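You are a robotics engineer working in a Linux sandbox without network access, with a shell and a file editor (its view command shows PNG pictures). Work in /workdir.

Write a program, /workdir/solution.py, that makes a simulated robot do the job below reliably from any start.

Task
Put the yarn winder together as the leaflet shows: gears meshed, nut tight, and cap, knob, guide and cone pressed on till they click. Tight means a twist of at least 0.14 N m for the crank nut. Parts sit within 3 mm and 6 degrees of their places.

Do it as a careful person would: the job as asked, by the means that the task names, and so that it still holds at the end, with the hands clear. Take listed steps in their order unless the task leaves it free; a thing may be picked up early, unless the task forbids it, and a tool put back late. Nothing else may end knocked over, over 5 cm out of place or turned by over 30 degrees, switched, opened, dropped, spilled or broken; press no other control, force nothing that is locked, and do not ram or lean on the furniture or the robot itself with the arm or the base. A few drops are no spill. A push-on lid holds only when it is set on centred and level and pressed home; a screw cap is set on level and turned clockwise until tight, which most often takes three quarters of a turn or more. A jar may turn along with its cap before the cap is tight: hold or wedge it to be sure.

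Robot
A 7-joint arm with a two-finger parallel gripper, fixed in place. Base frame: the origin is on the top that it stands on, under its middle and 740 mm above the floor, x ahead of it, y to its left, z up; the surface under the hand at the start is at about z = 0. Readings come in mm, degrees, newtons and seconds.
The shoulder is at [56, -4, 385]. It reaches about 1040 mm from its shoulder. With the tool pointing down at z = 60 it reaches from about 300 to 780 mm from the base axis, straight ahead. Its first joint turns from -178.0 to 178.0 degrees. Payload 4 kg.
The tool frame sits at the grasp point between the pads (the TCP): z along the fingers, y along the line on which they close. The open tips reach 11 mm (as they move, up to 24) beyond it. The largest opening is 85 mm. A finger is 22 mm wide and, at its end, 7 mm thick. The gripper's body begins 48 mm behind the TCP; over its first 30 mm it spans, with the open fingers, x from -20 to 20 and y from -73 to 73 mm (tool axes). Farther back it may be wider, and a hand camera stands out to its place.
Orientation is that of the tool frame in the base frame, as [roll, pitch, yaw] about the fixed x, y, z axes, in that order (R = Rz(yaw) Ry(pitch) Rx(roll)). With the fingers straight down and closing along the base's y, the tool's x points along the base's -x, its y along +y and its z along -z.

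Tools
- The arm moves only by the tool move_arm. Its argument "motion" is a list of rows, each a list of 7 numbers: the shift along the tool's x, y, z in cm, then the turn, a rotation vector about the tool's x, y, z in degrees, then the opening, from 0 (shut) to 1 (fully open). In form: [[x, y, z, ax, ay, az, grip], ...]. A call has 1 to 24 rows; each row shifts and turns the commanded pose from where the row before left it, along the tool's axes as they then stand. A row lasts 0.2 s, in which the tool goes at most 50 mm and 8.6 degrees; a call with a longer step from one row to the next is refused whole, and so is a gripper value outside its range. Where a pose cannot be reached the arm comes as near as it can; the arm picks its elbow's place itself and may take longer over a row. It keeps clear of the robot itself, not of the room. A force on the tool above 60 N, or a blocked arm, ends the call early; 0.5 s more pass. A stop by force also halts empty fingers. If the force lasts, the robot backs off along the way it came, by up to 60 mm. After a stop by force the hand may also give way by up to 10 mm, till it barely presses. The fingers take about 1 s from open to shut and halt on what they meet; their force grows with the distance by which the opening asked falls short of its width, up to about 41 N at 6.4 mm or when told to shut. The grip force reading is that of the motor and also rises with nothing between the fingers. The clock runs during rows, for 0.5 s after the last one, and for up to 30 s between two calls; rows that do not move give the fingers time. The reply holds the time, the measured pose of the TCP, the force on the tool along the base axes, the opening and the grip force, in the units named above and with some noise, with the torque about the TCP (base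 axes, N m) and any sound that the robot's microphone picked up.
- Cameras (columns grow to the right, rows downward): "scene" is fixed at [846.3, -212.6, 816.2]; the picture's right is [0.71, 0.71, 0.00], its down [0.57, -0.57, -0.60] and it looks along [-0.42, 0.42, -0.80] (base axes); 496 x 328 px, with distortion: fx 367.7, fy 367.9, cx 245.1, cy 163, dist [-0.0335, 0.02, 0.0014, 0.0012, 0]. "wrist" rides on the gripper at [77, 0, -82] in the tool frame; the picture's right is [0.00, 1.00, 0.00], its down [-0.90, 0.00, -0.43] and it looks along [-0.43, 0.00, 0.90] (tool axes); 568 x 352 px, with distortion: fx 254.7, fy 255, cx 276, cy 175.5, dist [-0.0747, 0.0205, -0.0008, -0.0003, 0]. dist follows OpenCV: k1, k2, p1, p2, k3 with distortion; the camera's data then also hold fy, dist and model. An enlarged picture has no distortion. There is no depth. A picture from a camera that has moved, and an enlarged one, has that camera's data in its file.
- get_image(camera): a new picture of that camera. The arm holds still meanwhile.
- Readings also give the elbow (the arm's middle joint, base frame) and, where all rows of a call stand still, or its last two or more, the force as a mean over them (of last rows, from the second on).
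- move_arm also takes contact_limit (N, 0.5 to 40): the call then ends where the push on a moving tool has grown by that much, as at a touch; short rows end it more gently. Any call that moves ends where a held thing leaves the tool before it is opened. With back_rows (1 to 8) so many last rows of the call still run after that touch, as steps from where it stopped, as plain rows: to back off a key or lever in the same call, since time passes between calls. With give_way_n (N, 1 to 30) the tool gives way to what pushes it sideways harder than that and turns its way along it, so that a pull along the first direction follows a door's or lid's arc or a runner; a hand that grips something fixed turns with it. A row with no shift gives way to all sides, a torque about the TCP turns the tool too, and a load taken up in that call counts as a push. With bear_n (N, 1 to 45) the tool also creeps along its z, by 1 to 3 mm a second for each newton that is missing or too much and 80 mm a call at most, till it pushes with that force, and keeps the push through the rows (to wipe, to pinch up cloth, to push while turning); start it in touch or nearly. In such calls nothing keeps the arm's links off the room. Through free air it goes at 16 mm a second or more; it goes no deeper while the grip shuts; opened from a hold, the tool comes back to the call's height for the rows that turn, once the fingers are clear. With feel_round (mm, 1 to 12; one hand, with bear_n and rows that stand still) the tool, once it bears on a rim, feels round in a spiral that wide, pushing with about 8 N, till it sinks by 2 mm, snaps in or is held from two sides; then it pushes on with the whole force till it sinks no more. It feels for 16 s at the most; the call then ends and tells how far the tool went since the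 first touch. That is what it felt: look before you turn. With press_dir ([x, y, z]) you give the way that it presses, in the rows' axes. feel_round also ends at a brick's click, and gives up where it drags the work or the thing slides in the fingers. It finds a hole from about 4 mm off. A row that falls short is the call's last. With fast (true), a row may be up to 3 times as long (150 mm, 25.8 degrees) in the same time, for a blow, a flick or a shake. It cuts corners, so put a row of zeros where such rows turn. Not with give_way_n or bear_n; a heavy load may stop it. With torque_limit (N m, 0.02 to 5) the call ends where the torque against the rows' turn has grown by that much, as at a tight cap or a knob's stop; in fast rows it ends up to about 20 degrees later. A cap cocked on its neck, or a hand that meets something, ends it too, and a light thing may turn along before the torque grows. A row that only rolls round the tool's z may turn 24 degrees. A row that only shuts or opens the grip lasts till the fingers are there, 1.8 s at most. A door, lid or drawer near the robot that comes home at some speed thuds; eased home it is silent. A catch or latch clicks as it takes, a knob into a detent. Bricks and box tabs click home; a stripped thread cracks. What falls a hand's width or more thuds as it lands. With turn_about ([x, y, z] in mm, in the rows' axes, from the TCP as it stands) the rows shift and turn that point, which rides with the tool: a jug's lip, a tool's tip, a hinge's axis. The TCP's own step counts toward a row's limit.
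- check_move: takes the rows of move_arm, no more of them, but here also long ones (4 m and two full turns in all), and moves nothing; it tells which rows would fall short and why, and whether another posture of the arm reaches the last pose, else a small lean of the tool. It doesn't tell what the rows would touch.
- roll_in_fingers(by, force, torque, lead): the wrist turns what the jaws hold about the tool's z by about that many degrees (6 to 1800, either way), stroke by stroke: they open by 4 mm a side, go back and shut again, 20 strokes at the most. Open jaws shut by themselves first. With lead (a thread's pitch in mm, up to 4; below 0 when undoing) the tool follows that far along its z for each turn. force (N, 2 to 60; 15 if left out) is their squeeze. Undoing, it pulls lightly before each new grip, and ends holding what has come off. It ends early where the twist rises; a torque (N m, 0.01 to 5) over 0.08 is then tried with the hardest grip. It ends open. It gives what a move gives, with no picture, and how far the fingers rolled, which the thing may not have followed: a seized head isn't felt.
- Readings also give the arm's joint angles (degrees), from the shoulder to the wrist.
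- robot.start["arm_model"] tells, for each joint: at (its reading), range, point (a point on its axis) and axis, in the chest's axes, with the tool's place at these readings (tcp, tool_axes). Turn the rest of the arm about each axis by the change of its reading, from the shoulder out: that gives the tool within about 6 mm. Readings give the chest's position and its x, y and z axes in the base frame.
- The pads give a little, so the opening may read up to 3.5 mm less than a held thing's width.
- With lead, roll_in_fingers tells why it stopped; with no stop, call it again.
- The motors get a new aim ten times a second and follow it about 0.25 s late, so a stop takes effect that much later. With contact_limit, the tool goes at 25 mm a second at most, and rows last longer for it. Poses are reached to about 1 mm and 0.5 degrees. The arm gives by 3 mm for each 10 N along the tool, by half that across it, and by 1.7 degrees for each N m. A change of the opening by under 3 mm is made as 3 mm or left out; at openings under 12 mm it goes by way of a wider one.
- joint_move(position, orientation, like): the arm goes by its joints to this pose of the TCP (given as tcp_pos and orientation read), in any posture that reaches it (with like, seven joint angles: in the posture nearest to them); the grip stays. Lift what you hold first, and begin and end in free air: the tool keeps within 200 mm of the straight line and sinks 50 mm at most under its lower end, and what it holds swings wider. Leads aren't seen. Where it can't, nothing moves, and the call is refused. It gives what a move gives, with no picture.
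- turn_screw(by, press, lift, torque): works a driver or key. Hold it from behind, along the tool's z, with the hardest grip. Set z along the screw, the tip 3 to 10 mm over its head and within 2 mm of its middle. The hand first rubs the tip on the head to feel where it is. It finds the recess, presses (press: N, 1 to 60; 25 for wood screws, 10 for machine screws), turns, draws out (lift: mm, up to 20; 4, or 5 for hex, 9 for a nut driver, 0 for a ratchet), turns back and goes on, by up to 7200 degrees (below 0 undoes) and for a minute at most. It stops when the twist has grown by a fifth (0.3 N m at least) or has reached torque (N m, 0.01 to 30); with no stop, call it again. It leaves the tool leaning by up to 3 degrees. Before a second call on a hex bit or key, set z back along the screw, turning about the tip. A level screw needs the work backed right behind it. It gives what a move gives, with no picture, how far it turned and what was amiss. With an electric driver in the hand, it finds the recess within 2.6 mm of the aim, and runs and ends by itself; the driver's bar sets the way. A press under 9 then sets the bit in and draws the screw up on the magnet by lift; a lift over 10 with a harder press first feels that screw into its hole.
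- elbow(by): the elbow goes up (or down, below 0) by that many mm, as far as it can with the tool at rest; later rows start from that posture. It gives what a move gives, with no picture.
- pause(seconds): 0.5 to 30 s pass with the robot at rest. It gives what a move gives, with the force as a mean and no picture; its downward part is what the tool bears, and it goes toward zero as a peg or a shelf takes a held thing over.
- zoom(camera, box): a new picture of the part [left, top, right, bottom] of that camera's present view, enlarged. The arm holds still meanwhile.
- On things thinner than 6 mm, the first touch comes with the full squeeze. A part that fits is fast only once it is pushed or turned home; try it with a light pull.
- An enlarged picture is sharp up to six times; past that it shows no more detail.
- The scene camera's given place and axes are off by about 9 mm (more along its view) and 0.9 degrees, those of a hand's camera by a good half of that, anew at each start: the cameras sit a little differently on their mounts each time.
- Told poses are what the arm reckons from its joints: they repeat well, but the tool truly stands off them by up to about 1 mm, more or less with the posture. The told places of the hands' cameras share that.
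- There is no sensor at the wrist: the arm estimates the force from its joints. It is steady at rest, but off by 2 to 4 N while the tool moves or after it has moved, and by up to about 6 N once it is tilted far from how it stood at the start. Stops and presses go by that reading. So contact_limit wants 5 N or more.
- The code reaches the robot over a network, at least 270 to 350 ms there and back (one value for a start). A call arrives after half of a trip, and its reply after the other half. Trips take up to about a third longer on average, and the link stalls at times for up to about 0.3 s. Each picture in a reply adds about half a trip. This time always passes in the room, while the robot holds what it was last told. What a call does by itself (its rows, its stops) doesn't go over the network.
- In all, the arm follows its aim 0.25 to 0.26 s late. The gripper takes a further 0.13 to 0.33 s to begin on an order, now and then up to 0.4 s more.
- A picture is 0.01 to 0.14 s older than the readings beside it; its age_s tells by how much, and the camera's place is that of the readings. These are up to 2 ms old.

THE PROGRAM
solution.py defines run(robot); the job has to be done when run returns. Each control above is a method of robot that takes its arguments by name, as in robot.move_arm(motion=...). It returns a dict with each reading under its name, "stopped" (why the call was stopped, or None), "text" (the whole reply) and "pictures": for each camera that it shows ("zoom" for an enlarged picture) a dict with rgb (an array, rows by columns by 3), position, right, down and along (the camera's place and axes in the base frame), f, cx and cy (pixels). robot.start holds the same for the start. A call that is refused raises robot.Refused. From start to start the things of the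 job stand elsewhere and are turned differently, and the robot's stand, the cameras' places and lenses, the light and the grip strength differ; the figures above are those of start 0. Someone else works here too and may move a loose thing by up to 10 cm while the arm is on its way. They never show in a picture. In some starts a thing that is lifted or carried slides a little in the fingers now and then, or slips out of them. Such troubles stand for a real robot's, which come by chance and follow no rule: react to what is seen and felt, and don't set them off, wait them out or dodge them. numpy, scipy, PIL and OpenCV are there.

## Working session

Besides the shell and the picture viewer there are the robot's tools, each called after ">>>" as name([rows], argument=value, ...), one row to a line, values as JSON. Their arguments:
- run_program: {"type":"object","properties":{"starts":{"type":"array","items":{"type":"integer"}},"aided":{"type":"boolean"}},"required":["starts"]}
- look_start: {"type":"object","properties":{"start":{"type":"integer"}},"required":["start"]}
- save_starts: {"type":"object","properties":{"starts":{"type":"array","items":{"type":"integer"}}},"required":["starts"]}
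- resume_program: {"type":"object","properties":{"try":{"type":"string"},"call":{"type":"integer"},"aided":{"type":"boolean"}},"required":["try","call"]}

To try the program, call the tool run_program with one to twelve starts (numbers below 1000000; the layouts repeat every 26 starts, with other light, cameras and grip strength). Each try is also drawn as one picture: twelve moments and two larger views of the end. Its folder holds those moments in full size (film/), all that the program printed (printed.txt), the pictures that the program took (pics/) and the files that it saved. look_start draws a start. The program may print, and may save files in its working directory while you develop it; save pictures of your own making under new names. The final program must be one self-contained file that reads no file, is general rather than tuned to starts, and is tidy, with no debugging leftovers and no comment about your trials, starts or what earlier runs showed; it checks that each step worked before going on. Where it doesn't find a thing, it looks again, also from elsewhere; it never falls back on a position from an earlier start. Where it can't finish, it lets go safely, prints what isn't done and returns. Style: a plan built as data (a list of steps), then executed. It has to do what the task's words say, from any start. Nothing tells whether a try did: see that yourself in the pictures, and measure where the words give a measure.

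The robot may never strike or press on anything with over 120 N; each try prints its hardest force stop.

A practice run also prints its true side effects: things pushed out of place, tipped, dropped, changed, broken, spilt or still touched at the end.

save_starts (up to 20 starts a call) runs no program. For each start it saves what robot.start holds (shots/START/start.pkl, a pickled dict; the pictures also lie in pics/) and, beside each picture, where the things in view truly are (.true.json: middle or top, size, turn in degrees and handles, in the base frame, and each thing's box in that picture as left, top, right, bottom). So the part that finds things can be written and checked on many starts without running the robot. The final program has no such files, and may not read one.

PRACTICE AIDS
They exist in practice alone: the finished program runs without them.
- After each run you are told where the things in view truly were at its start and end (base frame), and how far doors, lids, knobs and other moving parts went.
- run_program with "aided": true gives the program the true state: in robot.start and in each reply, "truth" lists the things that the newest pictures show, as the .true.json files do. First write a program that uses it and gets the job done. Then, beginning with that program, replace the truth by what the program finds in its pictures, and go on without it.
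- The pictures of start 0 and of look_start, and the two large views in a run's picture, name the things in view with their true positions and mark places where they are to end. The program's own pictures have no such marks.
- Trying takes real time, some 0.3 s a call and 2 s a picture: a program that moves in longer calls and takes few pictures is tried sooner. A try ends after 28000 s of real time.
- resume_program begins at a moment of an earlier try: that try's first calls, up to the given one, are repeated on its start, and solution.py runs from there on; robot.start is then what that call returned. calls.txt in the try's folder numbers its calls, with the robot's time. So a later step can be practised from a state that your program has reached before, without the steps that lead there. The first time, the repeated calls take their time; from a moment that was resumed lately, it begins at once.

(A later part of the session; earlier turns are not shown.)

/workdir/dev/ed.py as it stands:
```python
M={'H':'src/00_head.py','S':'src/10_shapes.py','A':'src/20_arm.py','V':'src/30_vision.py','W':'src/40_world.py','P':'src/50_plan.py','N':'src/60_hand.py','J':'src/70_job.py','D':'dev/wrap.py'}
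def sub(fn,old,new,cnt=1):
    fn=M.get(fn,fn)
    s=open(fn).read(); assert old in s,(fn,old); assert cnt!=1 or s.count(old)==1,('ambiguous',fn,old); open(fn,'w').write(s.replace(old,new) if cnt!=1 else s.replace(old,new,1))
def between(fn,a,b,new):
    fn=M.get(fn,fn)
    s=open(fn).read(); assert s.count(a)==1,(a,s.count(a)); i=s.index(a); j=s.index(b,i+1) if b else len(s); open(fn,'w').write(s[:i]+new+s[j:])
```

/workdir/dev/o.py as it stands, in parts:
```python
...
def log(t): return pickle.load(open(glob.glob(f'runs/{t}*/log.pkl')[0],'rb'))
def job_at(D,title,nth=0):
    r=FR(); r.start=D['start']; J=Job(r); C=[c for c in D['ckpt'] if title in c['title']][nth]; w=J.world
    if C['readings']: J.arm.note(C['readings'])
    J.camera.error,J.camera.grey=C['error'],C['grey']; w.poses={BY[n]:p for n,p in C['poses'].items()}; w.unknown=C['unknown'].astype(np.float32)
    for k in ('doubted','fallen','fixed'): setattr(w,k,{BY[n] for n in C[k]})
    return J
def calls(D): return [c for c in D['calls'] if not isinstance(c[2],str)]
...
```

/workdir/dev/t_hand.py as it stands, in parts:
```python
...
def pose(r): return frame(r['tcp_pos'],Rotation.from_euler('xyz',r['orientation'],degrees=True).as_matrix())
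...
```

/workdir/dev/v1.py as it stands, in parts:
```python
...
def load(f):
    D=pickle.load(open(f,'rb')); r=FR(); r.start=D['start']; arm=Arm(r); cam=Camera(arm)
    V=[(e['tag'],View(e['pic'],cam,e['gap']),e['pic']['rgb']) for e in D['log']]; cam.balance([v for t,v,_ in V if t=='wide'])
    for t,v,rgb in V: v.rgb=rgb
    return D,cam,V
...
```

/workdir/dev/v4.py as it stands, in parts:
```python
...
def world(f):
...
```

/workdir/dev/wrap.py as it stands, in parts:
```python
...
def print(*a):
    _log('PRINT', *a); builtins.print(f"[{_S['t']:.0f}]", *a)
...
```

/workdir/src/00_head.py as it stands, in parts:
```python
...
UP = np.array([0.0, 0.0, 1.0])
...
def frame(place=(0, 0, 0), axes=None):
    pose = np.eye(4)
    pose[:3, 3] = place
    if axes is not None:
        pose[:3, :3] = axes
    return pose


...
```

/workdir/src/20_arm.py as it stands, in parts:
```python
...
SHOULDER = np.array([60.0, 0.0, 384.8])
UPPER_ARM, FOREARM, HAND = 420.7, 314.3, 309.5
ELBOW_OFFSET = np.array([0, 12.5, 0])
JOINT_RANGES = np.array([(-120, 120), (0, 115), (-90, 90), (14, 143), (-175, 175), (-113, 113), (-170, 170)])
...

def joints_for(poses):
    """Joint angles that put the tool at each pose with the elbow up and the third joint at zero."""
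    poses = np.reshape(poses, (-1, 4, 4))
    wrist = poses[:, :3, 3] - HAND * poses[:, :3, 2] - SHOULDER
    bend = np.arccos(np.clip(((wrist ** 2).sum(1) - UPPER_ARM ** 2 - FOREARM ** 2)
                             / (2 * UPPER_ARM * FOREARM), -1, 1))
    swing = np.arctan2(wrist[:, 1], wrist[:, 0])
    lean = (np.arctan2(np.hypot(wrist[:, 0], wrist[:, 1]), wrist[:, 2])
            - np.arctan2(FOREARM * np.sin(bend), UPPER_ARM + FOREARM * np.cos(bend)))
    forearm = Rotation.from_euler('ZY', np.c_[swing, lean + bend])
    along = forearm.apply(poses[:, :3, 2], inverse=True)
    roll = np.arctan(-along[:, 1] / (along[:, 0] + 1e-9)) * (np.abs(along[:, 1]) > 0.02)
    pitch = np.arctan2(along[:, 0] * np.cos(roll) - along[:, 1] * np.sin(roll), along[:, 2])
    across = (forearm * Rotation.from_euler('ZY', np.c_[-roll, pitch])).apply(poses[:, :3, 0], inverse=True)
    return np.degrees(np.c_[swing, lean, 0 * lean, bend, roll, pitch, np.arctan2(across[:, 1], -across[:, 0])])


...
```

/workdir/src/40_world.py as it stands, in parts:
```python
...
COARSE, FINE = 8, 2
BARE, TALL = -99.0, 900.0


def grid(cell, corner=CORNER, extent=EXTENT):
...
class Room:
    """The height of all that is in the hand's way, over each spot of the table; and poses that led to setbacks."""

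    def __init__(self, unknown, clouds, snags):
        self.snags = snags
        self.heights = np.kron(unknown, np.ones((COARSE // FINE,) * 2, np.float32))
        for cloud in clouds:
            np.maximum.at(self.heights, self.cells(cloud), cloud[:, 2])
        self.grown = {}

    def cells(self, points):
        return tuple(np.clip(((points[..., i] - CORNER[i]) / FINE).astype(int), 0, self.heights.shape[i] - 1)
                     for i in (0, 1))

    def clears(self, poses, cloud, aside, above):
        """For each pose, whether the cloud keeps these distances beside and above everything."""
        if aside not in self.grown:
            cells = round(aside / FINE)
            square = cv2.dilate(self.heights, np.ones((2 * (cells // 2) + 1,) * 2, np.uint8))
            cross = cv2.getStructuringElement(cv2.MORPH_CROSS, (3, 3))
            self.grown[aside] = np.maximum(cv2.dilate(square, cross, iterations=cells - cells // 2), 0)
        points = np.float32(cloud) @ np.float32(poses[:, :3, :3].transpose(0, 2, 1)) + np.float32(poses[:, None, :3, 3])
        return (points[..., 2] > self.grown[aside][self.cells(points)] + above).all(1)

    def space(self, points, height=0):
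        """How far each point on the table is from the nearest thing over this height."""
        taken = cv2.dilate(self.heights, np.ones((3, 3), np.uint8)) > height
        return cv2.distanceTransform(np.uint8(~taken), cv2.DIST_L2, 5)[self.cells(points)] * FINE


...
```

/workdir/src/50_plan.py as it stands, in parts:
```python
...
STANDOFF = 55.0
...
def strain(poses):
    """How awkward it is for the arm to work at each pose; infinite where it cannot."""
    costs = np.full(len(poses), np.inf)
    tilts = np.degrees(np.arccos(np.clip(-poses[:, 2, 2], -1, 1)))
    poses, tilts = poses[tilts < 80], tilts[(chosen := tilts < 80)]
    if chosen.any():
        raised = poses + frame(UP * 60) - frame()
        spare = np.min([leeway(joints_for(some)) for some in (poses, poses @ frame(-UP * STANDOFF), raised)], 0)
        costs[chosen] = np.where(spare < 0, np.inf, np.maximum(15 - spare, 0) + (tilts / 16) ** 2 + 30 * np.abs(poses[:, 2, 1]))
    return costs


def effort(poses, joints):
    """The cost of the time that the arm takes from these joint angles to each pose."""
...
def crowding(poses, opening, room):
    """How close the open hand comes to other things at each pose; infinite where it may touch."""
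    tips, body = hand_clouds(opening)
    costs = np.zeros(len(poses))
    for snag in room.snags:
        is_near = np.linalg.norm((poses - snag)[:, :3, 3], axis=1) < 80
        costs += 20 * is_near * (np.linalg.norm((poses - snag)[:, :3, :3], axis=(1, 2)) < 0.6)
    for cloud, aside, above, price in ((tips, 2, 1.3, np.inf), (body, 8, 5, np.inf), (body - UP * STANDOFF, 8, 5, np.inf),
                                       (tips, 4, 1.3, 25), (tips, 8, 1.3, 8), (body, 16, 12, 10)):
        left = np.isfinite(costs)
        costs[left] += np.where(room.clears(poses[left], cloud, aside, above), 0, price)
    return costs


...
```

View /workdir/out/a.png

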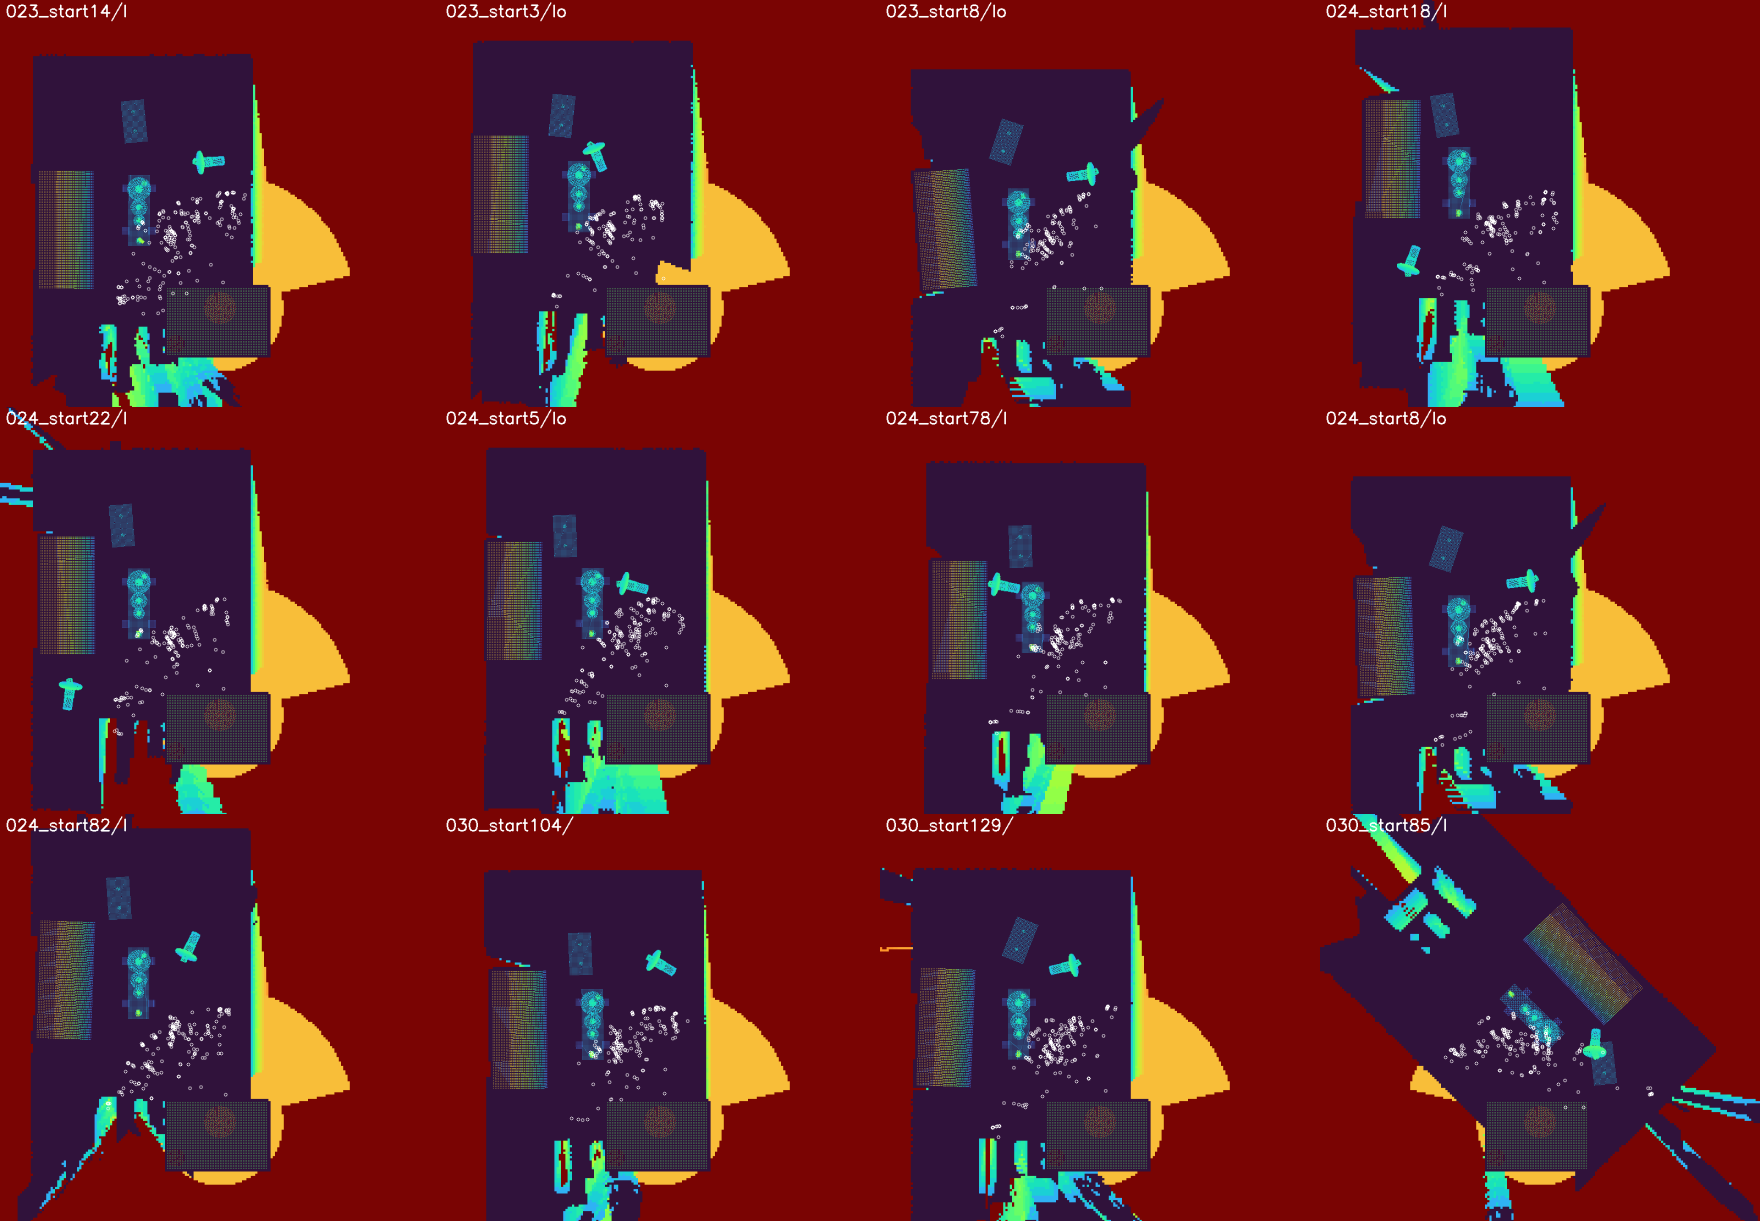

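```bash
cd /workdir && cat > /tmp/e.py <<'EOF'
exec(open('dev/ed.py').read())
between('A','def joints_for(poses):','''    forearm = Rotation.from_euler('ZY', np.c_[swing, lean + bend])''','''def reach_for(poses):
    """The swing and lean of the upper arm and the bend of the elbow, in radians, that bring the wrist to each pose."""
    wrist = poses[:, :3, 3] - HAND * poses[:, :3, 2] - SHOULDER
    bend = np.arccos(np.clip(((wrist ** 2).sum(1) - UPPER_ARM ** 2 - FOREARM ** 2) / (2 * UPPER_ARM * FOREARM), -1, 1))
    lean = (np.arctan2(np.hypot(wrist[:, 0], wrist[:, 1]), wrist[:, 2])
            - np.arctan2(FOREARM * np.sin(bend), UPPER_ARM + FOREARM * np.cos(bend)))
    return np.arctan2(wrist[:, 1], wrist[:, 0]), lean, bend


def elbows_for(poses):
    swing, lean, _ = reach_for(poses)
    return SHOULDER + UPPER_ARM * np.c_[np.sin(lean) * np.cos(swing), np.sin(lean) * np.sin(swing), np.cos(lean)]


def joints_for(poses):
    """Joint angles that put the tool at each pose with the elbow up and the third joint at zero."""
    poses = np.reshape(poses, (-1, 4, 4))
    swing, lean, bend = reach_for(poses)
''')
sub('A','ELBOW_OFFSET = np.array([0, 12.5, 0])','ELBOW_OFFSET, ELBOW_RADIUS = np.array([0, 12.5, 0]), 80')
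sub('W','''        self.heights = np.kron(unknown, np.ones((COARSE // FINE,) * 2, np.float32))
''','''        split = np.ones((COARSE // FINE,) * 2, np.float32)
        walls = ndimage.distance_transform_edt(unknown == TALL, COARSE) > WALL_DEPTH
        self.elbow_room = np.kron(ndimage.distance_transform_edt(~walls, COARSE) - WALL_DEPTH - ELBOW_RADIUS, split)
        self.heights = np.kron(unknown, split)
''')
sub('W','BARE, TALL = -99.0, 900.0\n','BARE, TALL = -99.0, 900.0\nWALL_DEPTH = 110\n')
sub('W','''    """The height of all that is in the hand's way, over each spot of the table; and poses that led to setbacks."""''','''    """The height of all that is in the hand's way over each spot of the table, and poses that led to setbacks.

    What may be tall over a wide area counts as a wall, which the elbow has to keep off as well.
    """''')
sub('W','''"""For each pose, whether the cloud keeps these distances beside and above everything."""''','''"""For each pose of the tool, whether its cloud keeps these distances beside and above everything."""''')
sub('W','''        return (points[..., 2] > self.grown[aside][self.cells(points)] + above).all(1)''','''        return ((points[..., 2] > self.grown[aside][self.cells(points)] + above).all(1)
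                & (self.elbow_room[self.cells(elbows_for(poses))] > aside))''')
between('P','    for cloud, aside, above, price in ((tips, 2','    return costs\n\n\ndef fouling','''    for cloud, back, aside, above, price in ((tips, 0, 2, 1.3, np.inf), (body, 0, 8, 5, np.inf),
                                             (body, STANDOFF, 8, 5, np.inf), (tips, 0, 4, 1.3, 25),
                                             (tips, 0, 8, 1.3, 8), (body, 0, 16, 12, 10)):
        left = np.isfinite(costs)
        costs[left] += np.where(room.clears(poses[left] @ frame(-UP * back), cloud, aside, above), 0, price)
''')
EOF
python3 /tmp/e.py; cat > /tmp/q.py <<'EOF'
exec(open('dev/o.py').read())
for f in sorted(glob.glob('runs/02[34]_*/log.pkl')+glob.glob('runs/030_*/log.pkl')):
    D=pickle.load(open(f,'rb')); n0=D['ckpt'][1]['call']
    E=np.array([c[2]['elbow'] for c in calls(D)[n0:] if 'elbow' in c[2]]); o=[]
    for k in (1,3,-1):
        room=job_at(D,'',k).world.room(); d=room.elbow_room[room.cells(E)]; o+=[round(d.min()),int((d<8).sum())]
    if min(o[::2])<20: print(f[5:18],o,E[d.argmin()].round())
EOF
OMP_NUM_THREADS=1 python3 /tmp/q.py; grep -h "recognise" runs/02[34]_*/log.txt runs/030_*/log.txt | python3 -c "
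import sys,re,collections,numpy as np
T=collections.defaultdict(list);F=collections.defaultdict(list)
for l in sys.stdin:
    m=re.search(r'recognise (.*?) \[.*s=([\d.]+) sup=(-?\d+).*err \[(.*?)\]',l)
    if m: (T if np.linalg.norm(np.array(m[4].split(),float))<8 else F)[m[1]].append(float(m[2]))
for k in T: print(k,len(T[k]),'true',np.percentile(T[k],[0,2,5,10,25,50]).round(2),'false',sorted(F[k])[::-1][:12])
"
```

```text
023_start11/l [-108, 20, 76, 0, 76, 0] [404. -89. 611.]
023_start12/l [18, 0, 25, 0, 83, 0] [121. 234. 729.]
023_start14/l [-79, 33, 34, 0, 34, 0] [469. -94. 420.]
023_start15/l [8, 1, 57, 0, 57, 0] [474. -60. 428.]
023_start16/l [-11, 2, 47, 0, 47, 0] [466. -77. 465.]
023_start25/l [-35, 4, 47, 0, 47, 0] [471. -77. 432.]
023_start3/lo [-53, 11, 107, 0, 122, 0] [437. -12. 570.]
023_start8/lo [-150, 17, 101, 0, 117, 0] [-46. 354. 587.]
024_start18/l [-11, 1, 64, 0, 64, 0] [477. -49. 356.]
024_start20/l [-29, 9, 53, 0, 53, 0] [467. -83. 454.]
024_start22/l [-122, 30, 35, 0, 88, 0] [-10. 357. 597.]
024_start24/l [-132, 67, 2, 1, 2, 1] [ -26. -364.  577.]
024_start5/lo [-52, 18, 84, 0, 84, 0] [408. -84. 606.]
024_start78/l [-116, 17, 60, 0, 60, 0] [472. -75. 427.]
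024_start8/lo [-157, 22, 45, 0, 100, 0] [473. -14. 465.]
024_start80/l [-10, 2, 41, 0, 41, 0] [462. -89. 471.]
024_start82/l [0, 1, -2, 1, 43, 0] [107. 406. 484.]
030_start104/ [-52, 6, 60, 0, 60, 0] [ 425. -102.  568.]
030_start112/ [-182, 43, 111, 0, 111, 0] [467.  -1. 491.]
030_start125/ [14, 0, 18, 0, 18, 0] [232. 312. 608.]
030_start129/ [-108, 19, 57, 0, 57, 0] [474. -59. 430.]
030_start85/l [-32, 11, 8, 4, 45, 0] [294. 341. 465.]
030_start92/l [-54, 10, 59, 0, 59, 0] [456. -68. 510.]
peg block 61 true [0.67 0.73 0.76 0.81 0.84 0.87] false [0.75, 0.54, 0.39, 0.36, 0.35, 0.3, 0.3, 0.3, 0.28, 0.26, 0.26, 0.23]
crank gear 81 true [0.13 0.27 0.43 0.47 0.51 0.54] false []
crank nut 73 true [0.42 0.45 0.51 0.52 0.57 0.59] false [0.43, 0.41, 0.4, 0.36, 0.35, 0.34, 0.33, 0.33, 0.32, 0.31, 0.3, 0.3]
crank knob 103 true [0.51 0.72 0.74 0.77 0.8  0.89] false [0.44, 0.44, 0.43, 0.42, 0.36, 0.36, 0.35, 0.33, 0.33, 0.32, 0.32, 0.29]
winding cone 86 true [0.36 0.46 0.51 0.56 0.6  0.63] false [0.64, 0.62, 0.6, 0.57, 0.55, 0.41, 0.41, 0.4, 0.39, 0.25, 0.21, 0.18]
small gear 76 true [0.41 0.42 0.44 0.46 0.51 0.57] false [0.21, 0.18, 0.17, 0.0, 0.0, 0.0, 0.0, 0.0]
idler gear 86 true [0.26 0.35 0.43 0.49 0.51 0.54] false [0.05, 0.03, 0.0, 0.0]
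yarn guide 78 true [0.33 0.35 0.36 0.39 0.43 0.5 ] false [0.46, 0.24, 0.21, 0.2, 0.19, 0.18, 0.18, 0.17, 0.15, 0.15, 0.14, 0.14]
axle cap 78 true [0.52 0.57 0.62 0.67 0.74 0.78] false [0.01, 0.0]
```

```bash
cd /workdir; ls; wc -l src/*; ps aux | grep -c "dev/v8"; tail -5 out/v8.txt; cat src/00_head.py src/10_shapes.py src/20_arm.py
```

```text
__pycache__
dev
out
pics
runs
shots
solution.py
src
start0
  101 src/00_head.py
  245 src/10_shapes.py
  145 src/20_arm.py
  268 src/30_vision.py
  384 src/40_world.py
  273 src/50_plan.py
  174 src/60_hand.py
  311 src/70_job.py
 1901 total
4
279 knob:R88(18,18) knob:51(27,63) guid:-6(54,54) cone:63(47,75) | t155 15s
280 nut:38(36,36) cap:28(18,18) knob:R91(10,5E) knob:56(27,63) guid:27(54,54) cone:31(45,41) | t172 10s
281 knob:R86(10,5E) knob:R35(36,54) guid:23(54,54) cone:77(50,62) | t175 21s
282 knob:44(44,45) guid:11(54,54) cone:70(43,71) | t160 6s
283 gear:R68(18,18) gear:R70(18,18) knob:R126(40,10E) knob:64(45,45) guid:16(54,54) cone:43(37,50) | t187 13s
"""Puts the yarn winder together as its leaflet shows.

The hand camera surveys the table and is calibrated on the winder's base. Each part is then found
by its colour, measured by fitting its outline, taken with a grasp that is planned clear of
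everything else, and fitted by feel. Lengths are in mm, angles in degrees and forces in N; a pose
is a 4 x 4 matrix in the robot's base frame.
"""
import contextlib
import functools
import itertools
import math
from dataclasses import dataclass, field, replace

import cv2
import numpy as np
from scipy import fft, ndimage, optimize
from scipy.sparse import csgraph
from scipy.spatial.transform import Rotation

UP = np.array([0.0, 0.0, 1.0])


class Setback(Exception):
    """Something did not go as planned; the step may be tried again."""


# ------------------------------------------------------------------------------------- geometry

def frame(place=(0, 0, 0), axes=None):
    pose = np.eye(4)
    pose[:3, 3] = place
    if axes is not None:
        pose[:3, :3] = axes
    return pose


def turn(*vector):
    """The rotation matrix of a rotation vector given in degrees."""
    return cv2.Rodrigues(np.radians(np.array(vector, float)))[0]


def turn_of(axes):
    return np.degrees(Rotation.from_matrix(axes).as_rotvec())


def spun(pose, angle):
    """The pose turned about its own z."""
    return pose @ frame(axes=turn(0, 0, angle))


def shifted(pose, shift):
    return frame(pose[:3, 3] + shift, pose[:3, :3])


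def inverse(pose):
    return frame(-pose[:3, 3] @ pose[:3, :3], pose[:3, :3].T)


def carry(pose, points):
    return np.asarray(points, float) @ pose[:3, :3].T + pose[:3, 3]


def unit(vectors):
    return vectors / (np.linalg.norm(vectors, axis=-1, keepdims=True) + 1e-12)


def length(vector):
    return float(np.linalg.norm(vector))


def angle_between(a, b):
    return math.degrees(math.acos(np.clip(unit(a) @ unit(b), -1, 1)))


def heading(vector):
    return math.degrees(math.atan2(vector[1], vector[0]))


def wrapped(angle):
    return (angle + 180) % 360 - 180


def pointing(yaw, tilt):
    """Axes whose z leans by `tilt` from the vertical towards the heading `yaw`."""
    return turn(0, 0, yaw) @ turn(0, tilt, 0)


def circle(count):
    angles = np.arange(count) * 2 * np.pi / count
    return np.c_[np.cos(angles), np.sin(angles), np.zeros(count)]


def line(start, end, step=30.0, swing=8.0):
    """Poses from `start` (left out) straight to `end`, at most `step` mm and `swing` deg apart."""
    shift = end[:3, 3] - start[:3, 3]
    twist = turn_of(start[:3, :3].T @ end[:3, :3])
    count = max(1, math.ceil(max(length(shift) / step, length(twist) / swing)))
    return [frame(start[:3, 3] + shift * t, start[:3, :3] @ turn(*twist * t))
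            for t in np.arange(1, count + 1) / count]


# --------------------------------------------------------------------------------------- shapes

class Solid:
    """A box, or a cylinder about its z: what clearances and lines of sight are reckoned with."""

    def __init__(self, pose, half, is_round=False):
        self.pose, self.half, self.is_round = pose, np.array(half, float), is_round
        self.back = inverse(pose)
        rim = circle(16) if is_round else np.array([[1, 1, 0], [-1, 1, 0], [-1, -1, 0], [1, -1, 0]])
        self.corners = carry(pose, np.vstack([rim - UP, rim + UP]) * self.half)

    def moved(self, pose):
        return Solid(pose @ self.pose, self.half, self.is_round)

    def distance(self, points):
        local = np.abs(carry(self.back, points))
        if self.is_round:
            over = np.stack([np.hypot(local[..., 0], local[..., 1]) - self.half[0],
                             local[..., 2] - self.half[2]], -1)
        else:
            over = local - self.half
        return np.linalg.norm(np.maximum(over, 0), axis=-1) + np.minimum(over.max(-1), 0)

    def hides(self, points, eye):
        """Whether the solid stands between each point and the eye."""
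        origin = carry(self.back, eye)
        rays = carry(self.back, points) - origin + 1e-9
        ends = np.stack([(-self.half - origin) / rays, (self.half - origin) / rays])
        enter, leave = ends.min(0).max(-1), ends.max(0).min(-1)
        if self.is_round:
            a, b = (rays[:, :2] ** 2).sum(1), rays[:, :2] @ origin[:2]
            root = np.sqrt(np.maximum(b * b - a * (origin[:2] @ origin[:2] - self.half[0] ** 2), 0))
            enter, leave = np.maximum(enter, (-b - root) / a), np.minimum(leave, (root - b) / a)
        return np.maximum(enter, 0) < np.minimum(leave, 1 - 1.5 / np.linalg.norm(rays, axis=1))

    def surface(self, step):
        spans = [np.linspace(-h, h, math.ceil(2 * h / step) + 1) for h in self.half]
        if self.is_round:
            radius, top = self.half[0], self.half[2]
            rings = [(radius, z) for z in spans[2]]
            rings += [(r, z) for r in np.arange(radius - step, 0, -step) for z in (-top, top)]
            local = np.vstack([circle(math.ceil(6.3 * r / step) + 2) * r + UP * z for r, z in rings])
        else:
            local = np.stack(np.meshgrid(*spans), -1).reshape(-1, 3)
            local = local[(np.abs(local) > self.half - 1e-6).any(1)]
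        return carry(self.pose, local)


def box(xs, ys, zs, pose=frame()):
    spans = np.array([xs, ys, zs], float)
    return Solid(pose @ frame(spans.mean(1)), np.abs(spans[:, 1] - spans[:, 0]) / 2)


def drum(radius, low, high, pose=frame()):
    return Solid(pose @ frame(UP * (low + high) / 2), (radius, radius, (high - low) / 2), True)


class Lathe:
    """A turned form. Its profile lists (radius, height): outwards, up the side, and inwards."""

    def __init__(self, profile, pose=frame(), lowest_edge=-1.0):
        self.profile, self.pose, self.back = np.array(profile, float), pose, inverse(pose)
        self.steps = np.diff(self.profile, axis=0)
        normals = unit(self.steps[:, ::-1] * (1, -1))
        points, tangents, sides, marks = [], [], [], []
        for i, (radius, z) in enumerate(self.profile[1:-1]):
            if z >= lowest_edge:
                rim = circle(int(np.clip(3.2 * radius, 14, 64)))
                points.append(rim * radius + UP * z)
                tangents.append(np.cross(UP, rim))
                sides.append(np.stack([rim * n[0] + UP * n[1] for n in normals[i:i + 2]], 1))
                marks.append(np.full(len(rim), normals[i] @ normals[i + 1] < 0.8))
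        self.rims = [np.concatenate(part) for part in (points, tangents, sides, marks)]
        self.walls = np.array([(*(start + step * t), step[0] / step[1])
                               for start, step in zip(self.profile, self.steps)
                               if step[1] > 1.4 and start[1] >= lowest_edge
                               for t in (np.arange(0.5, step[1] / 2.2) * 2.2 / step[1])]).reshape(-1, 3)

    def edges(self, eye):
        """Points, tangents and outward normals (zero at a crease) of the edges that face the eye."""
        eye = carry(self.back, eye)
        points, tangents, outward = facing_edges(*self.rims, eye)
        radius, z, slope = self.walls.T
        cosine = (radius + slope * (eye[2] - z)) / (math.hypot(eye[0], eye[1]) + 1e-9)
        seen = np.abs(cosine) < 1
        for side in (-1, 1):
            angle = math.atan2(eye[1], eye[0]) + side * np.arccos(cosine[seen])
            out = np.c_[np.cos(angle), np.sin(angle), 0 * angle]
            points = np.vstack([points, out * radius[seen, None] + UP * z[seen, None]])
            tangents = np.vstack([tangents, out * slope[seen, None] + UP])
            outward = np.vstack([outward, out])
        axes = self.pose[:3, :3].T
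        return carry(self.pose, points), tangents @ axes, outward @ axes

    def contains(self, points):
        local = carry(self.back, points)
        radius, z = np.hypot(local[..., 0], local[..., 1]), local[..., 2]
        inside = np.zeros(z.shape, bool)
        for (r0, z0), (dr, dz) in zip(self.profile, self.steps):
            if dz:
                inside ^= ((z0 > z) != (z0 + dz > z)) & (radius + 0.15 * np.sign(dz) < r0 + (z - z0) * dr / dz)
        return inside


class Slab:
    """A box with rounded edges; those that do not lie on the table are fitted."""

    def __init__(self, solid, rounding=0.0, step=6.0):
        self.core, self.rounding = Solid(solid.pose, solid.half - rounding), rounding
        half, rows = self.core.half, []
        for along, a, b in ((0, 1, 2), (1, 0, 2), (2, 0, 1)):
            for side_a, side_b in itertools.product((-1, 1), (1,) if along < 2 else (-1, 1)):
                tangent, normals = np.eye(3)[along], np.eye(3)[[a, b]] * [[side_a], [side_b]]
                rows += [(normals.sum(0) * half + tangent * t, tangent, normals)
                         for t in np.arange(step / 2 - half[along], half[along] - 2, step)]
        points, tangents, sides = map(np.array, zip(*rows))
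        axes = solid.pose[:3, :3].T
        self.rims = carry(solid.pose, points), tangents @ axes, sides @ axes, np.zeros(len(rows), bool)

    def edges(self, eye):
        points, tangents, outward = facing_edges(*self.rims, eye)
        across = unit(np.cross(points - eye, tangents))
        return points + across * np.sign((across * outward).sum(1))[:, None] * self.rounding, tangents, outward

    def contains(self, points):
        return self.core.distance(points) < self.rounding - 0.2


def facing_edges(points, tangents, sides, creased, eye):
    facing = np.einsum('nsk,nk->ns', sides, eye - points) > 0
    outline = facing[:, 0] != facing[:, 1]
    seen = outline | (facing[:, 0] & creased)
    return points[seen], tangents[seen], (unit(sides.sum(1)) * outline[:, None])[seen]


class Shape:
    """A rigid thing: exact `forms` for fitting its edges, and `solids` for its bulk."""

    def __init__(self, forms, solids, step=3.0):
        self.forms, self.solids = forms, solids
        self.bulk = sorted((solid for solid in solids if solid.half[:2].min() > 4.8), key=lambda solid: -solid.half.prod())
        self.cloud = np.vstack([solid.surface(step) for solid in solids])
        self.middle = (self.cloud.min(0) + self.cloud.max(0)) / 2
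        self.radius = np.linalg.norm(self.cloud - self.middle, axis=1).max()

    def edges(self, eye):
        """The edges that the shape does not hide itself: points, tangents, outward normals."""
        points, tangents, outward = map(np.vstack, zip(*(form.edges(eye) for form in self.forms)))
        reach = np.cumsum(np.linspace(0.8, 3.0, 40))
        rays = points[:, None] + unit(eye - points)[:, None] * reach[reach < 2 * self.radius, None]
        seen = ~np.any([form.contains(rays).any(1) for form in self.forms], axis=0)
        return points[seen], tangents[seen], outward[seen]


def rounded_top(radius, top, rounding):
    return [(radius - rounding * (1 - math.cos(a)), top - rounding * (1 - math.sin(a)))
            for a in np.radians([0, 30, 60, 90])] + [(0, top)]


def bore_mouth(radius, depth):
    return [(0, depth), (radius, depth), (radius, 1.1), (radius + 1.1, 0)]


def pin(radius, low, top):
    return [(radius, low), (radius, top - 1.1), (radius - 1.1, top), (0, top)]


def wheel(root, hub, *extras):
    profile = [(5.15, 0), (root, 0), (root, 10), (hub, 10), (hub, 24), (6.2, 24), (5.15, 22.9), (5.15, 0)]
    return Shape([Lathe(profile, lowest_edge=8)], [drum(root + 4.6, 0, 10), drum(hub, 10, 24), *extras])


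def at_x(x):
    return frame((x, 0, 0))


# The base's frame lies on the table under the idler's axle; its x points to the crank's axle.
SOCKET, SPINDLE, AXLE, CRANK = at_x(-120.4), at_x(-45.4), at_x(0), at_x(67.8)
WASHER = [(0, 16), (10, 16), (10, 18)]
PLATE = box((-137.7, 116.8), (-37.5, 37.5), (0, 16))
TABS = [box((x - 12, x + 12), (side * 36, side * 59.5), (0, 3)) for x in (-84.5, 70) for side in (-1, 1)]
BASE_SHAPE = Shape(
    [Lathe(WASHER + pin(4, 18, 50), SPINDLE), Lathe(WASHER + pin(5, 18, 52.5), AXLE),
     Lathe(WASHER + [(5, 18), (5, 42)] + pin(2.95, 42, 56), CRANK),
     Lathe([(0, 16), (10.9, 16), (10.9, 36), (6.2, 36), (4.7, 34.5), (4.7, 18), (0, 18)], SOCKET),
     Slab(PLATE, 3.5)],
    [PLATE, *TABS, drum(4, 16, 50, SPINDLE), drum(5, 16, 52.5, AXLE), drum(5, 16, 42, CRANK),
     drum(3, 42, 56, CRANK), drum(11, 16, 36, SOCKET)], step=4)

LANDMARKS = np.vstack([PLATE.corners[4:], [(-120.4, 0, 36), (-45.4, 0, 50), (0, 0, 52.5), (67.8, 0, 56)]])

BLOCK_BODY = box((-75, 75), (-40, 40), (0, 20))
BLOCK_HOLES = [frame((x, 0, 4)) for x in (-49.5, 49.5)]
BLOCK_SHAPE = Shape([Slab(BLOCK_BODY)], [BLOCK_BODY, drum(5, 20, 33, at_x(-35)), drum(5, 20, 33, at_x(35))], step=4)

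# The leaflet's frame lies under the middle of its lower edge; it leans back towards +y.
LEAFLET_SHAPE = Shape([], [box((-212, 212), (0, 297), (-3, 0), frame(axes=turn(63.5, 0, 0))),
                           box((-212, 212), (0, 195), (0, 3)), box((-212, 212), (135, 195), (0, 265))], step=6)

CRANK_PIN = frame((28, 0, 10))
BARREL = frame((0, 0, 24), turn(0, 22, 0))
EYELET = np.array([(8.8 * math.sin(a), 0.9 * a, 119.9 - 8.8 * math.cos(a)) for a in np.linspace(0, 8, 40)])

SMALL_GEAR_SHAPE = Shape(
    [Lathe([(0, 0), (14.9, 0), (14.9, 10), (9.5, 10), (9.5, 40)] + pin(5, 40, 54), lowest_edge=8)],
    [drum(19.5, 0, 10), drum(9.5, 10, 40), drum(5, 40, 54)])
IDLER_SHAPE = wheel(24.9, 9.5)
CRANK_GEAR_SHAPE = wheel(37.2, 10.8, drum(3.5, 0, 16, CRANK_PIN))
PIN_SHAPE = Shape([Lathe([(0, 0)] + pin(3.35, 0, 16))], [drum(3.4, 0, 16)])
NUT_SHAPE = Shape([Lathe([(3.2, 0), (12.8, 0), (12.8, 14.5), (3.2, 14.5), (3.2, 0)])], [drum(13, 0, 15)])
CAP_SHAPE = Shape([Lathe(bore_mouth(5, 10) + [(9, 0)] + rounded_top(9, 15, 2.8))], [drum(9, 0, 15)])
KNOB_SHAPE = Shape([Lathe(bore_mouth(3.7, 15) + [(8.45, 0)] + rounded_top(8.45, 40, 3.8))], [drum(8.5, 0, 40)])
GUIDE_SHAPE = Shape(
    [Lathe([(0, 0), (3.4, 0), (4.5, 1.1), (4.5, 16), (8, 16), (8, 49), (3.5, 55), (1.7, 55), (1.7, 109), (0, 109)])],
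    [drum(4.5, 0, 16), drum(8, 16, 53), drum(1.8, 53, 109), box((-11, 11), (-1, 8), (109, 131))])
CONE_SHAPE = Shape(
    [Lathe([(0, 0), (41.8, 0), (41.8, 4.1), (17.8, 4.1), (14.6, 83), (16, 84), (16, 88), (14, 90), (0, 90)], BARREL),
     Lathe(bore_mouth(5.2, 13) + [(10.45, 0), (10.45, 28), (0, 28)])],
    [drum(42, 0, 4, BARREL), drum(17.3, 4, 44, BARREL), drum(15.8, 44, 90, BARREL), drum(10.5, 0, 24)])

STAND = Shape([], [box((-110, 130), (-170, 190), (0, 102)), drum(55, 0, 440, at_x(60)),
                   drum(30, 0, 900, frame((-70, 160, 0)))], step=6)


def fingertip(gap):
    """How far the fingertips reach beyond the TCP at this opening."""
    return 11 + 0.95 * (math.sqrt(57.1 ** 2 - (gap / 2 - 5) ** 2) - 43)


def fingers(gap):
    """The fingers at this opening, in the tool's frame; the first four solids are their tips."""
    half, tip = gap / 2, fingertip(gap)
    link = frame((0, half + 25, tip - 51), turn(-140 - 1.1 * half, 0, 0))
    finger = [box((-11, 11), (half, half + 7.5), (tip - 38, tip)),
              box((-11, 11), (half, half + 12.5), (tip - 42, tip - 6)),
              box((-19, 19), (half + 2, half + 16), (-70, tip - 39)),
              box((-14, 14), (half + 2, half + 30), (tip - 60, tip - 42)),
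              box((-14, 14), (-8, 8), (-6, 55), link)]
    both = [solid.moved(spun(frame(), angle)) for solid in finger for angle in (0, 180)]
    return both + [box((-20, 20), (-62, 62), (-95, -60))]


WRIST = [drum(40, -110, -64), drum(47, -345, -100), box((-68, -35), (-22, 22), (-135, -75)),
         box((-17, 17), (-25, 25), (-38, 2), frame((77, 0, -82), turn(0, -25.5, 0))),
         box((30, 80), (-15, 15), (-135, -98)), box((30, 85), (-50, 50), (-195, -135))]


# ------------------------------------------------------------------------------------------ arm

SHOULDER = np.array([60.0, 0.0, 384.8])
UPPER_ARM, FOREARM, HAND = 420.7, 314.3, 309.5
ELBOW_OFFSET, ELBOW_RADIUS = np.array([0, 12.5, 0]), 80
JOINT_RANGES = np.array([(-120, 120), (0, 115), (-90, 90), (14, 143), (-175, 175), (-113, 113), (-170, 170)])
DOWN = np.diag([1.0, -1.0, -1.0])
WIDEST = 85.0
GIVE = np.array([0.15, 0.15, 0.3])


def reach_for(poses):
    """The swing and lean of the upper arm and the bend of the elbow, in radians, that bring the wrist to each pose."""
    wrist = poses[:, :3, 3] - HAND * poses[:, :3, 2] - SHOULDER
    bend = np.arccos(np.clip(((wrist ** 2).sum(1) - UPPER_ARM ** 2 - FOREARM ** 2) / (2 * UPPER_ARM * FOREARM), -1, 1))
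    lean = (np.arctan2(np.hypot(wrist[:, 0], wrist[:, 1]), wrist[:, 2])
            - np.arctan2(FOREARM * np.sin(bend), UPPER_ARM + FOREARM * np.cos(bend)))
    return np.arctan2(wrist[:, 1], wrist[:, 0]), lean, bend


def elbows_for(poses):
    swing, lean, _ = reach_for(poses)
    return SHOULDER + UPPER_ARM * np.c_[np.sin(lean) * np.cos(swing), np.sin(lean) * np.sin(swing), np.cos(lean)]


def joints_for(poses):
    """Joint angles that put the tool at each pose with the elbow up and the third joint at zero."""
    poses = np.reshape(poses, (-1, 4, 4))
    swing, lean, bend = reach_for(poses)
    forearm = Rotation.from_euler('ZY', np.c_[swing, lean + bend])
    along = forearm.apply(poses[:, :3, 2], inverse=True)
    roll = np.arctan(-along[:, 1] / (along[:, 0] + 1e-9)) * (np.abs(along[:, 1]) > 0.02)
    pitch = np.arctan2(along[:, 0] * np.cos(roll) - along[:, 1] * np.sin(roll), along[:, 2])
    across = (forearm * Rotation.from_euler('ZY', np.c_[-roll, pitch])).apply(poses[:, :3, 0], inverse=True)
    return np.degrees(np.c_[swing, lean, 0 * lean, bend, roll, pitch, np.arctan2(across[:, 1], -across[:, 0])])


def poses_at(joints):
    """The tool's pose for each row of joint angles."""
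    swing, lean, twist, bend, roll, pitch, spin = np.radians(np.reshape(joints, (-1, 7))).T
    upper = Rotation.from_euler('ZYZ', np.c_[swing, lean, -twist])
    forearm = upper * Rotation.from_euler('YZ', np.c_[bend, -roll])
    poses = np.tile(np.eye(4), (len(swing), 1, 1))
    poses[:, :3, :3] = (forearm * Rotation.from_euler('YZ', np.c_[pitch, np.pi - spin])).as_matrix()
    elbow = upper.apply(UP * UPPER_ARM + ELBOW_OFFSET) - Rotation.from_rotvec(np.outer(swing, UP)).apply(ELBOW_OFFSET)
    poses[:, :3, 3] = SHOULDER + elbow + forearm.apply(UP * FOREARM) + HAND * poses[:, :3, 2]
    return poses


def leeway(joints):
    """For each row of joint angles, how far it stays from the limits; below 0 is out of reach."""
    return np.minimum(joints - JOINT_RANGES[:, 0], JOINT_RANGES[:, 1] - joints).min(-1)


class Arm:
    """The robot's controls in terms of poses. `pose` is where the tool is, `aim` where it is told to be."""

    def __init__(self, robot):
        self.robot = robot
        self.clicks = 0
        self.note(robot.start)
        self.aim, self.opening = self.pose, min(self.gap, WIDEST)

    def note(self, reply):
        self.pose = frame(reply['tcp_pos'], Rotation.from_euler('xyz', reply['orientation'], degrees=True).as_matrix())
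        self.gap, self.joints = reply['finger_gap'], np.array(reply['joint angles'])
        self.force, self.text = np.array(reply['force']), reply['text']
        self.clicks += sum(row.startswith('heard') and ('snap' in row or 'click' in row)
                           for row in self.text.splitlines())

    def call(self, control, **arguments):
        try:
            reply = getattr(self.robot, control)(**arguments)
        except self.robot.Refused as refusal:
            raise Setback(f'{control} was refused: {refusal}') from None
        if 'tcp_pos' in reply:
            self.note(reply)
        return reply

    def give(self, force):
        """How far the tool gives way to the force."""
        axes = self.pose[:3, :3]
        return axes @ (GIVE * (force @ axes))

    def follow(self, poses, rest=1, **options):
        """Moves through the poses and rests for some rows. Tells whether something stopped it."""
        poses = np.array([*poses, *[[self.aim, *poses][-1]] * rest])
        for some in np.array_split(poses, math.ceil(len(poses) / 24)):
            steps = [inverse(before) @ after for before, after in zip([self.aim, *some], some)]
            rows = [np.r_[step[:3, 3] / 10, turn_of(step[:3, :3]), self.opening / WIDEST].tolist() for step in steps]
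            stopped = self.call('move_arm', motion=rows, **options)['stopped']
            fell_short = 'out of reach' in self.text
            if stopped or fell_short:
                self.aim = self.pose
                if fell_short:
                    self.swing(self.pose, self.joints)
                return True
            self.aim = some[-1]
        return False

    def go(self, *poses):
        """Goes straight to each of the poses in turn. Tells whether something stopped it."""
        return self.follow([between for a, b in zip([self.aim, *poses], poses) for between in line(a, b)])

    def slide(self, shift, step=30.0, rest=1):
        """Shifts the aim by at most `step` mm a row. Tells whether something stopped it."""
        return self.follow(line(self.aim, shifted(self.aim, shift), step), rest)

    def feel(self, pose, force, step=2.5):
        """Goes slowly towards the pose. Tells whether it ended at a touch."""
        start = self.aim
        touched = self.follow(line(start, pose, step, 3.0), rest=0, contact_limit=force)
        if touched:
            way = unit((pose - start)[:3, 3])
            self.aim = shifted(start, way * (way @ (self.pose - start)[:3, 3]))
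        return touched

    def bear(self, force, idle):
        """Shifts the aim so that the hand presses straight down with the force; `idle` is the reading in free air."""
        self.slide(self.give(self.force - idle - UP * force), 1.5, rest=2)

    def creep(self, poses, force, idle, **options):
        """Moves through the poses while it creeps down to keep up the force."""
        stopped = self.follow(poses, rest=3, bear_n=force, press_dir=(-self.aim[2, :3]).tolist(), **options)
        self.aim = self.pose if stopped else shifted(self.pose, -self.give(self.force - idle))

    def screw(self, angle, twist, pitch):
        """Turns what stands between the fingers by up to the angle. Tells whether the twist was reached."""
        self.call('roll_in_fingers', by=angle, force=30, torque=twist, lead=pitch)
        self.aim, self.opening = self.pose, self.gap
        return 'twist' in self.text

    def jaws(self, opening):
        self.opening = float(min(opening, WIDEST))
        self.follow([])

    def swing(self, pose, joints):
        """Goes by the joints to the pose, in this posture. Tells whether something stopped it."""
        angles = Rotation.from_matrix(pose[:3, :3]).as_euler('xyz', degrees=True)
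        stopped = self.call('joint_move', position=pose[:3, 3].tolist(), orientation=angles.tolist(),
                            like=joints.tolist())['stopped']
        self.aim = self.pose if stopped else pose
        return bool(stopped)
```

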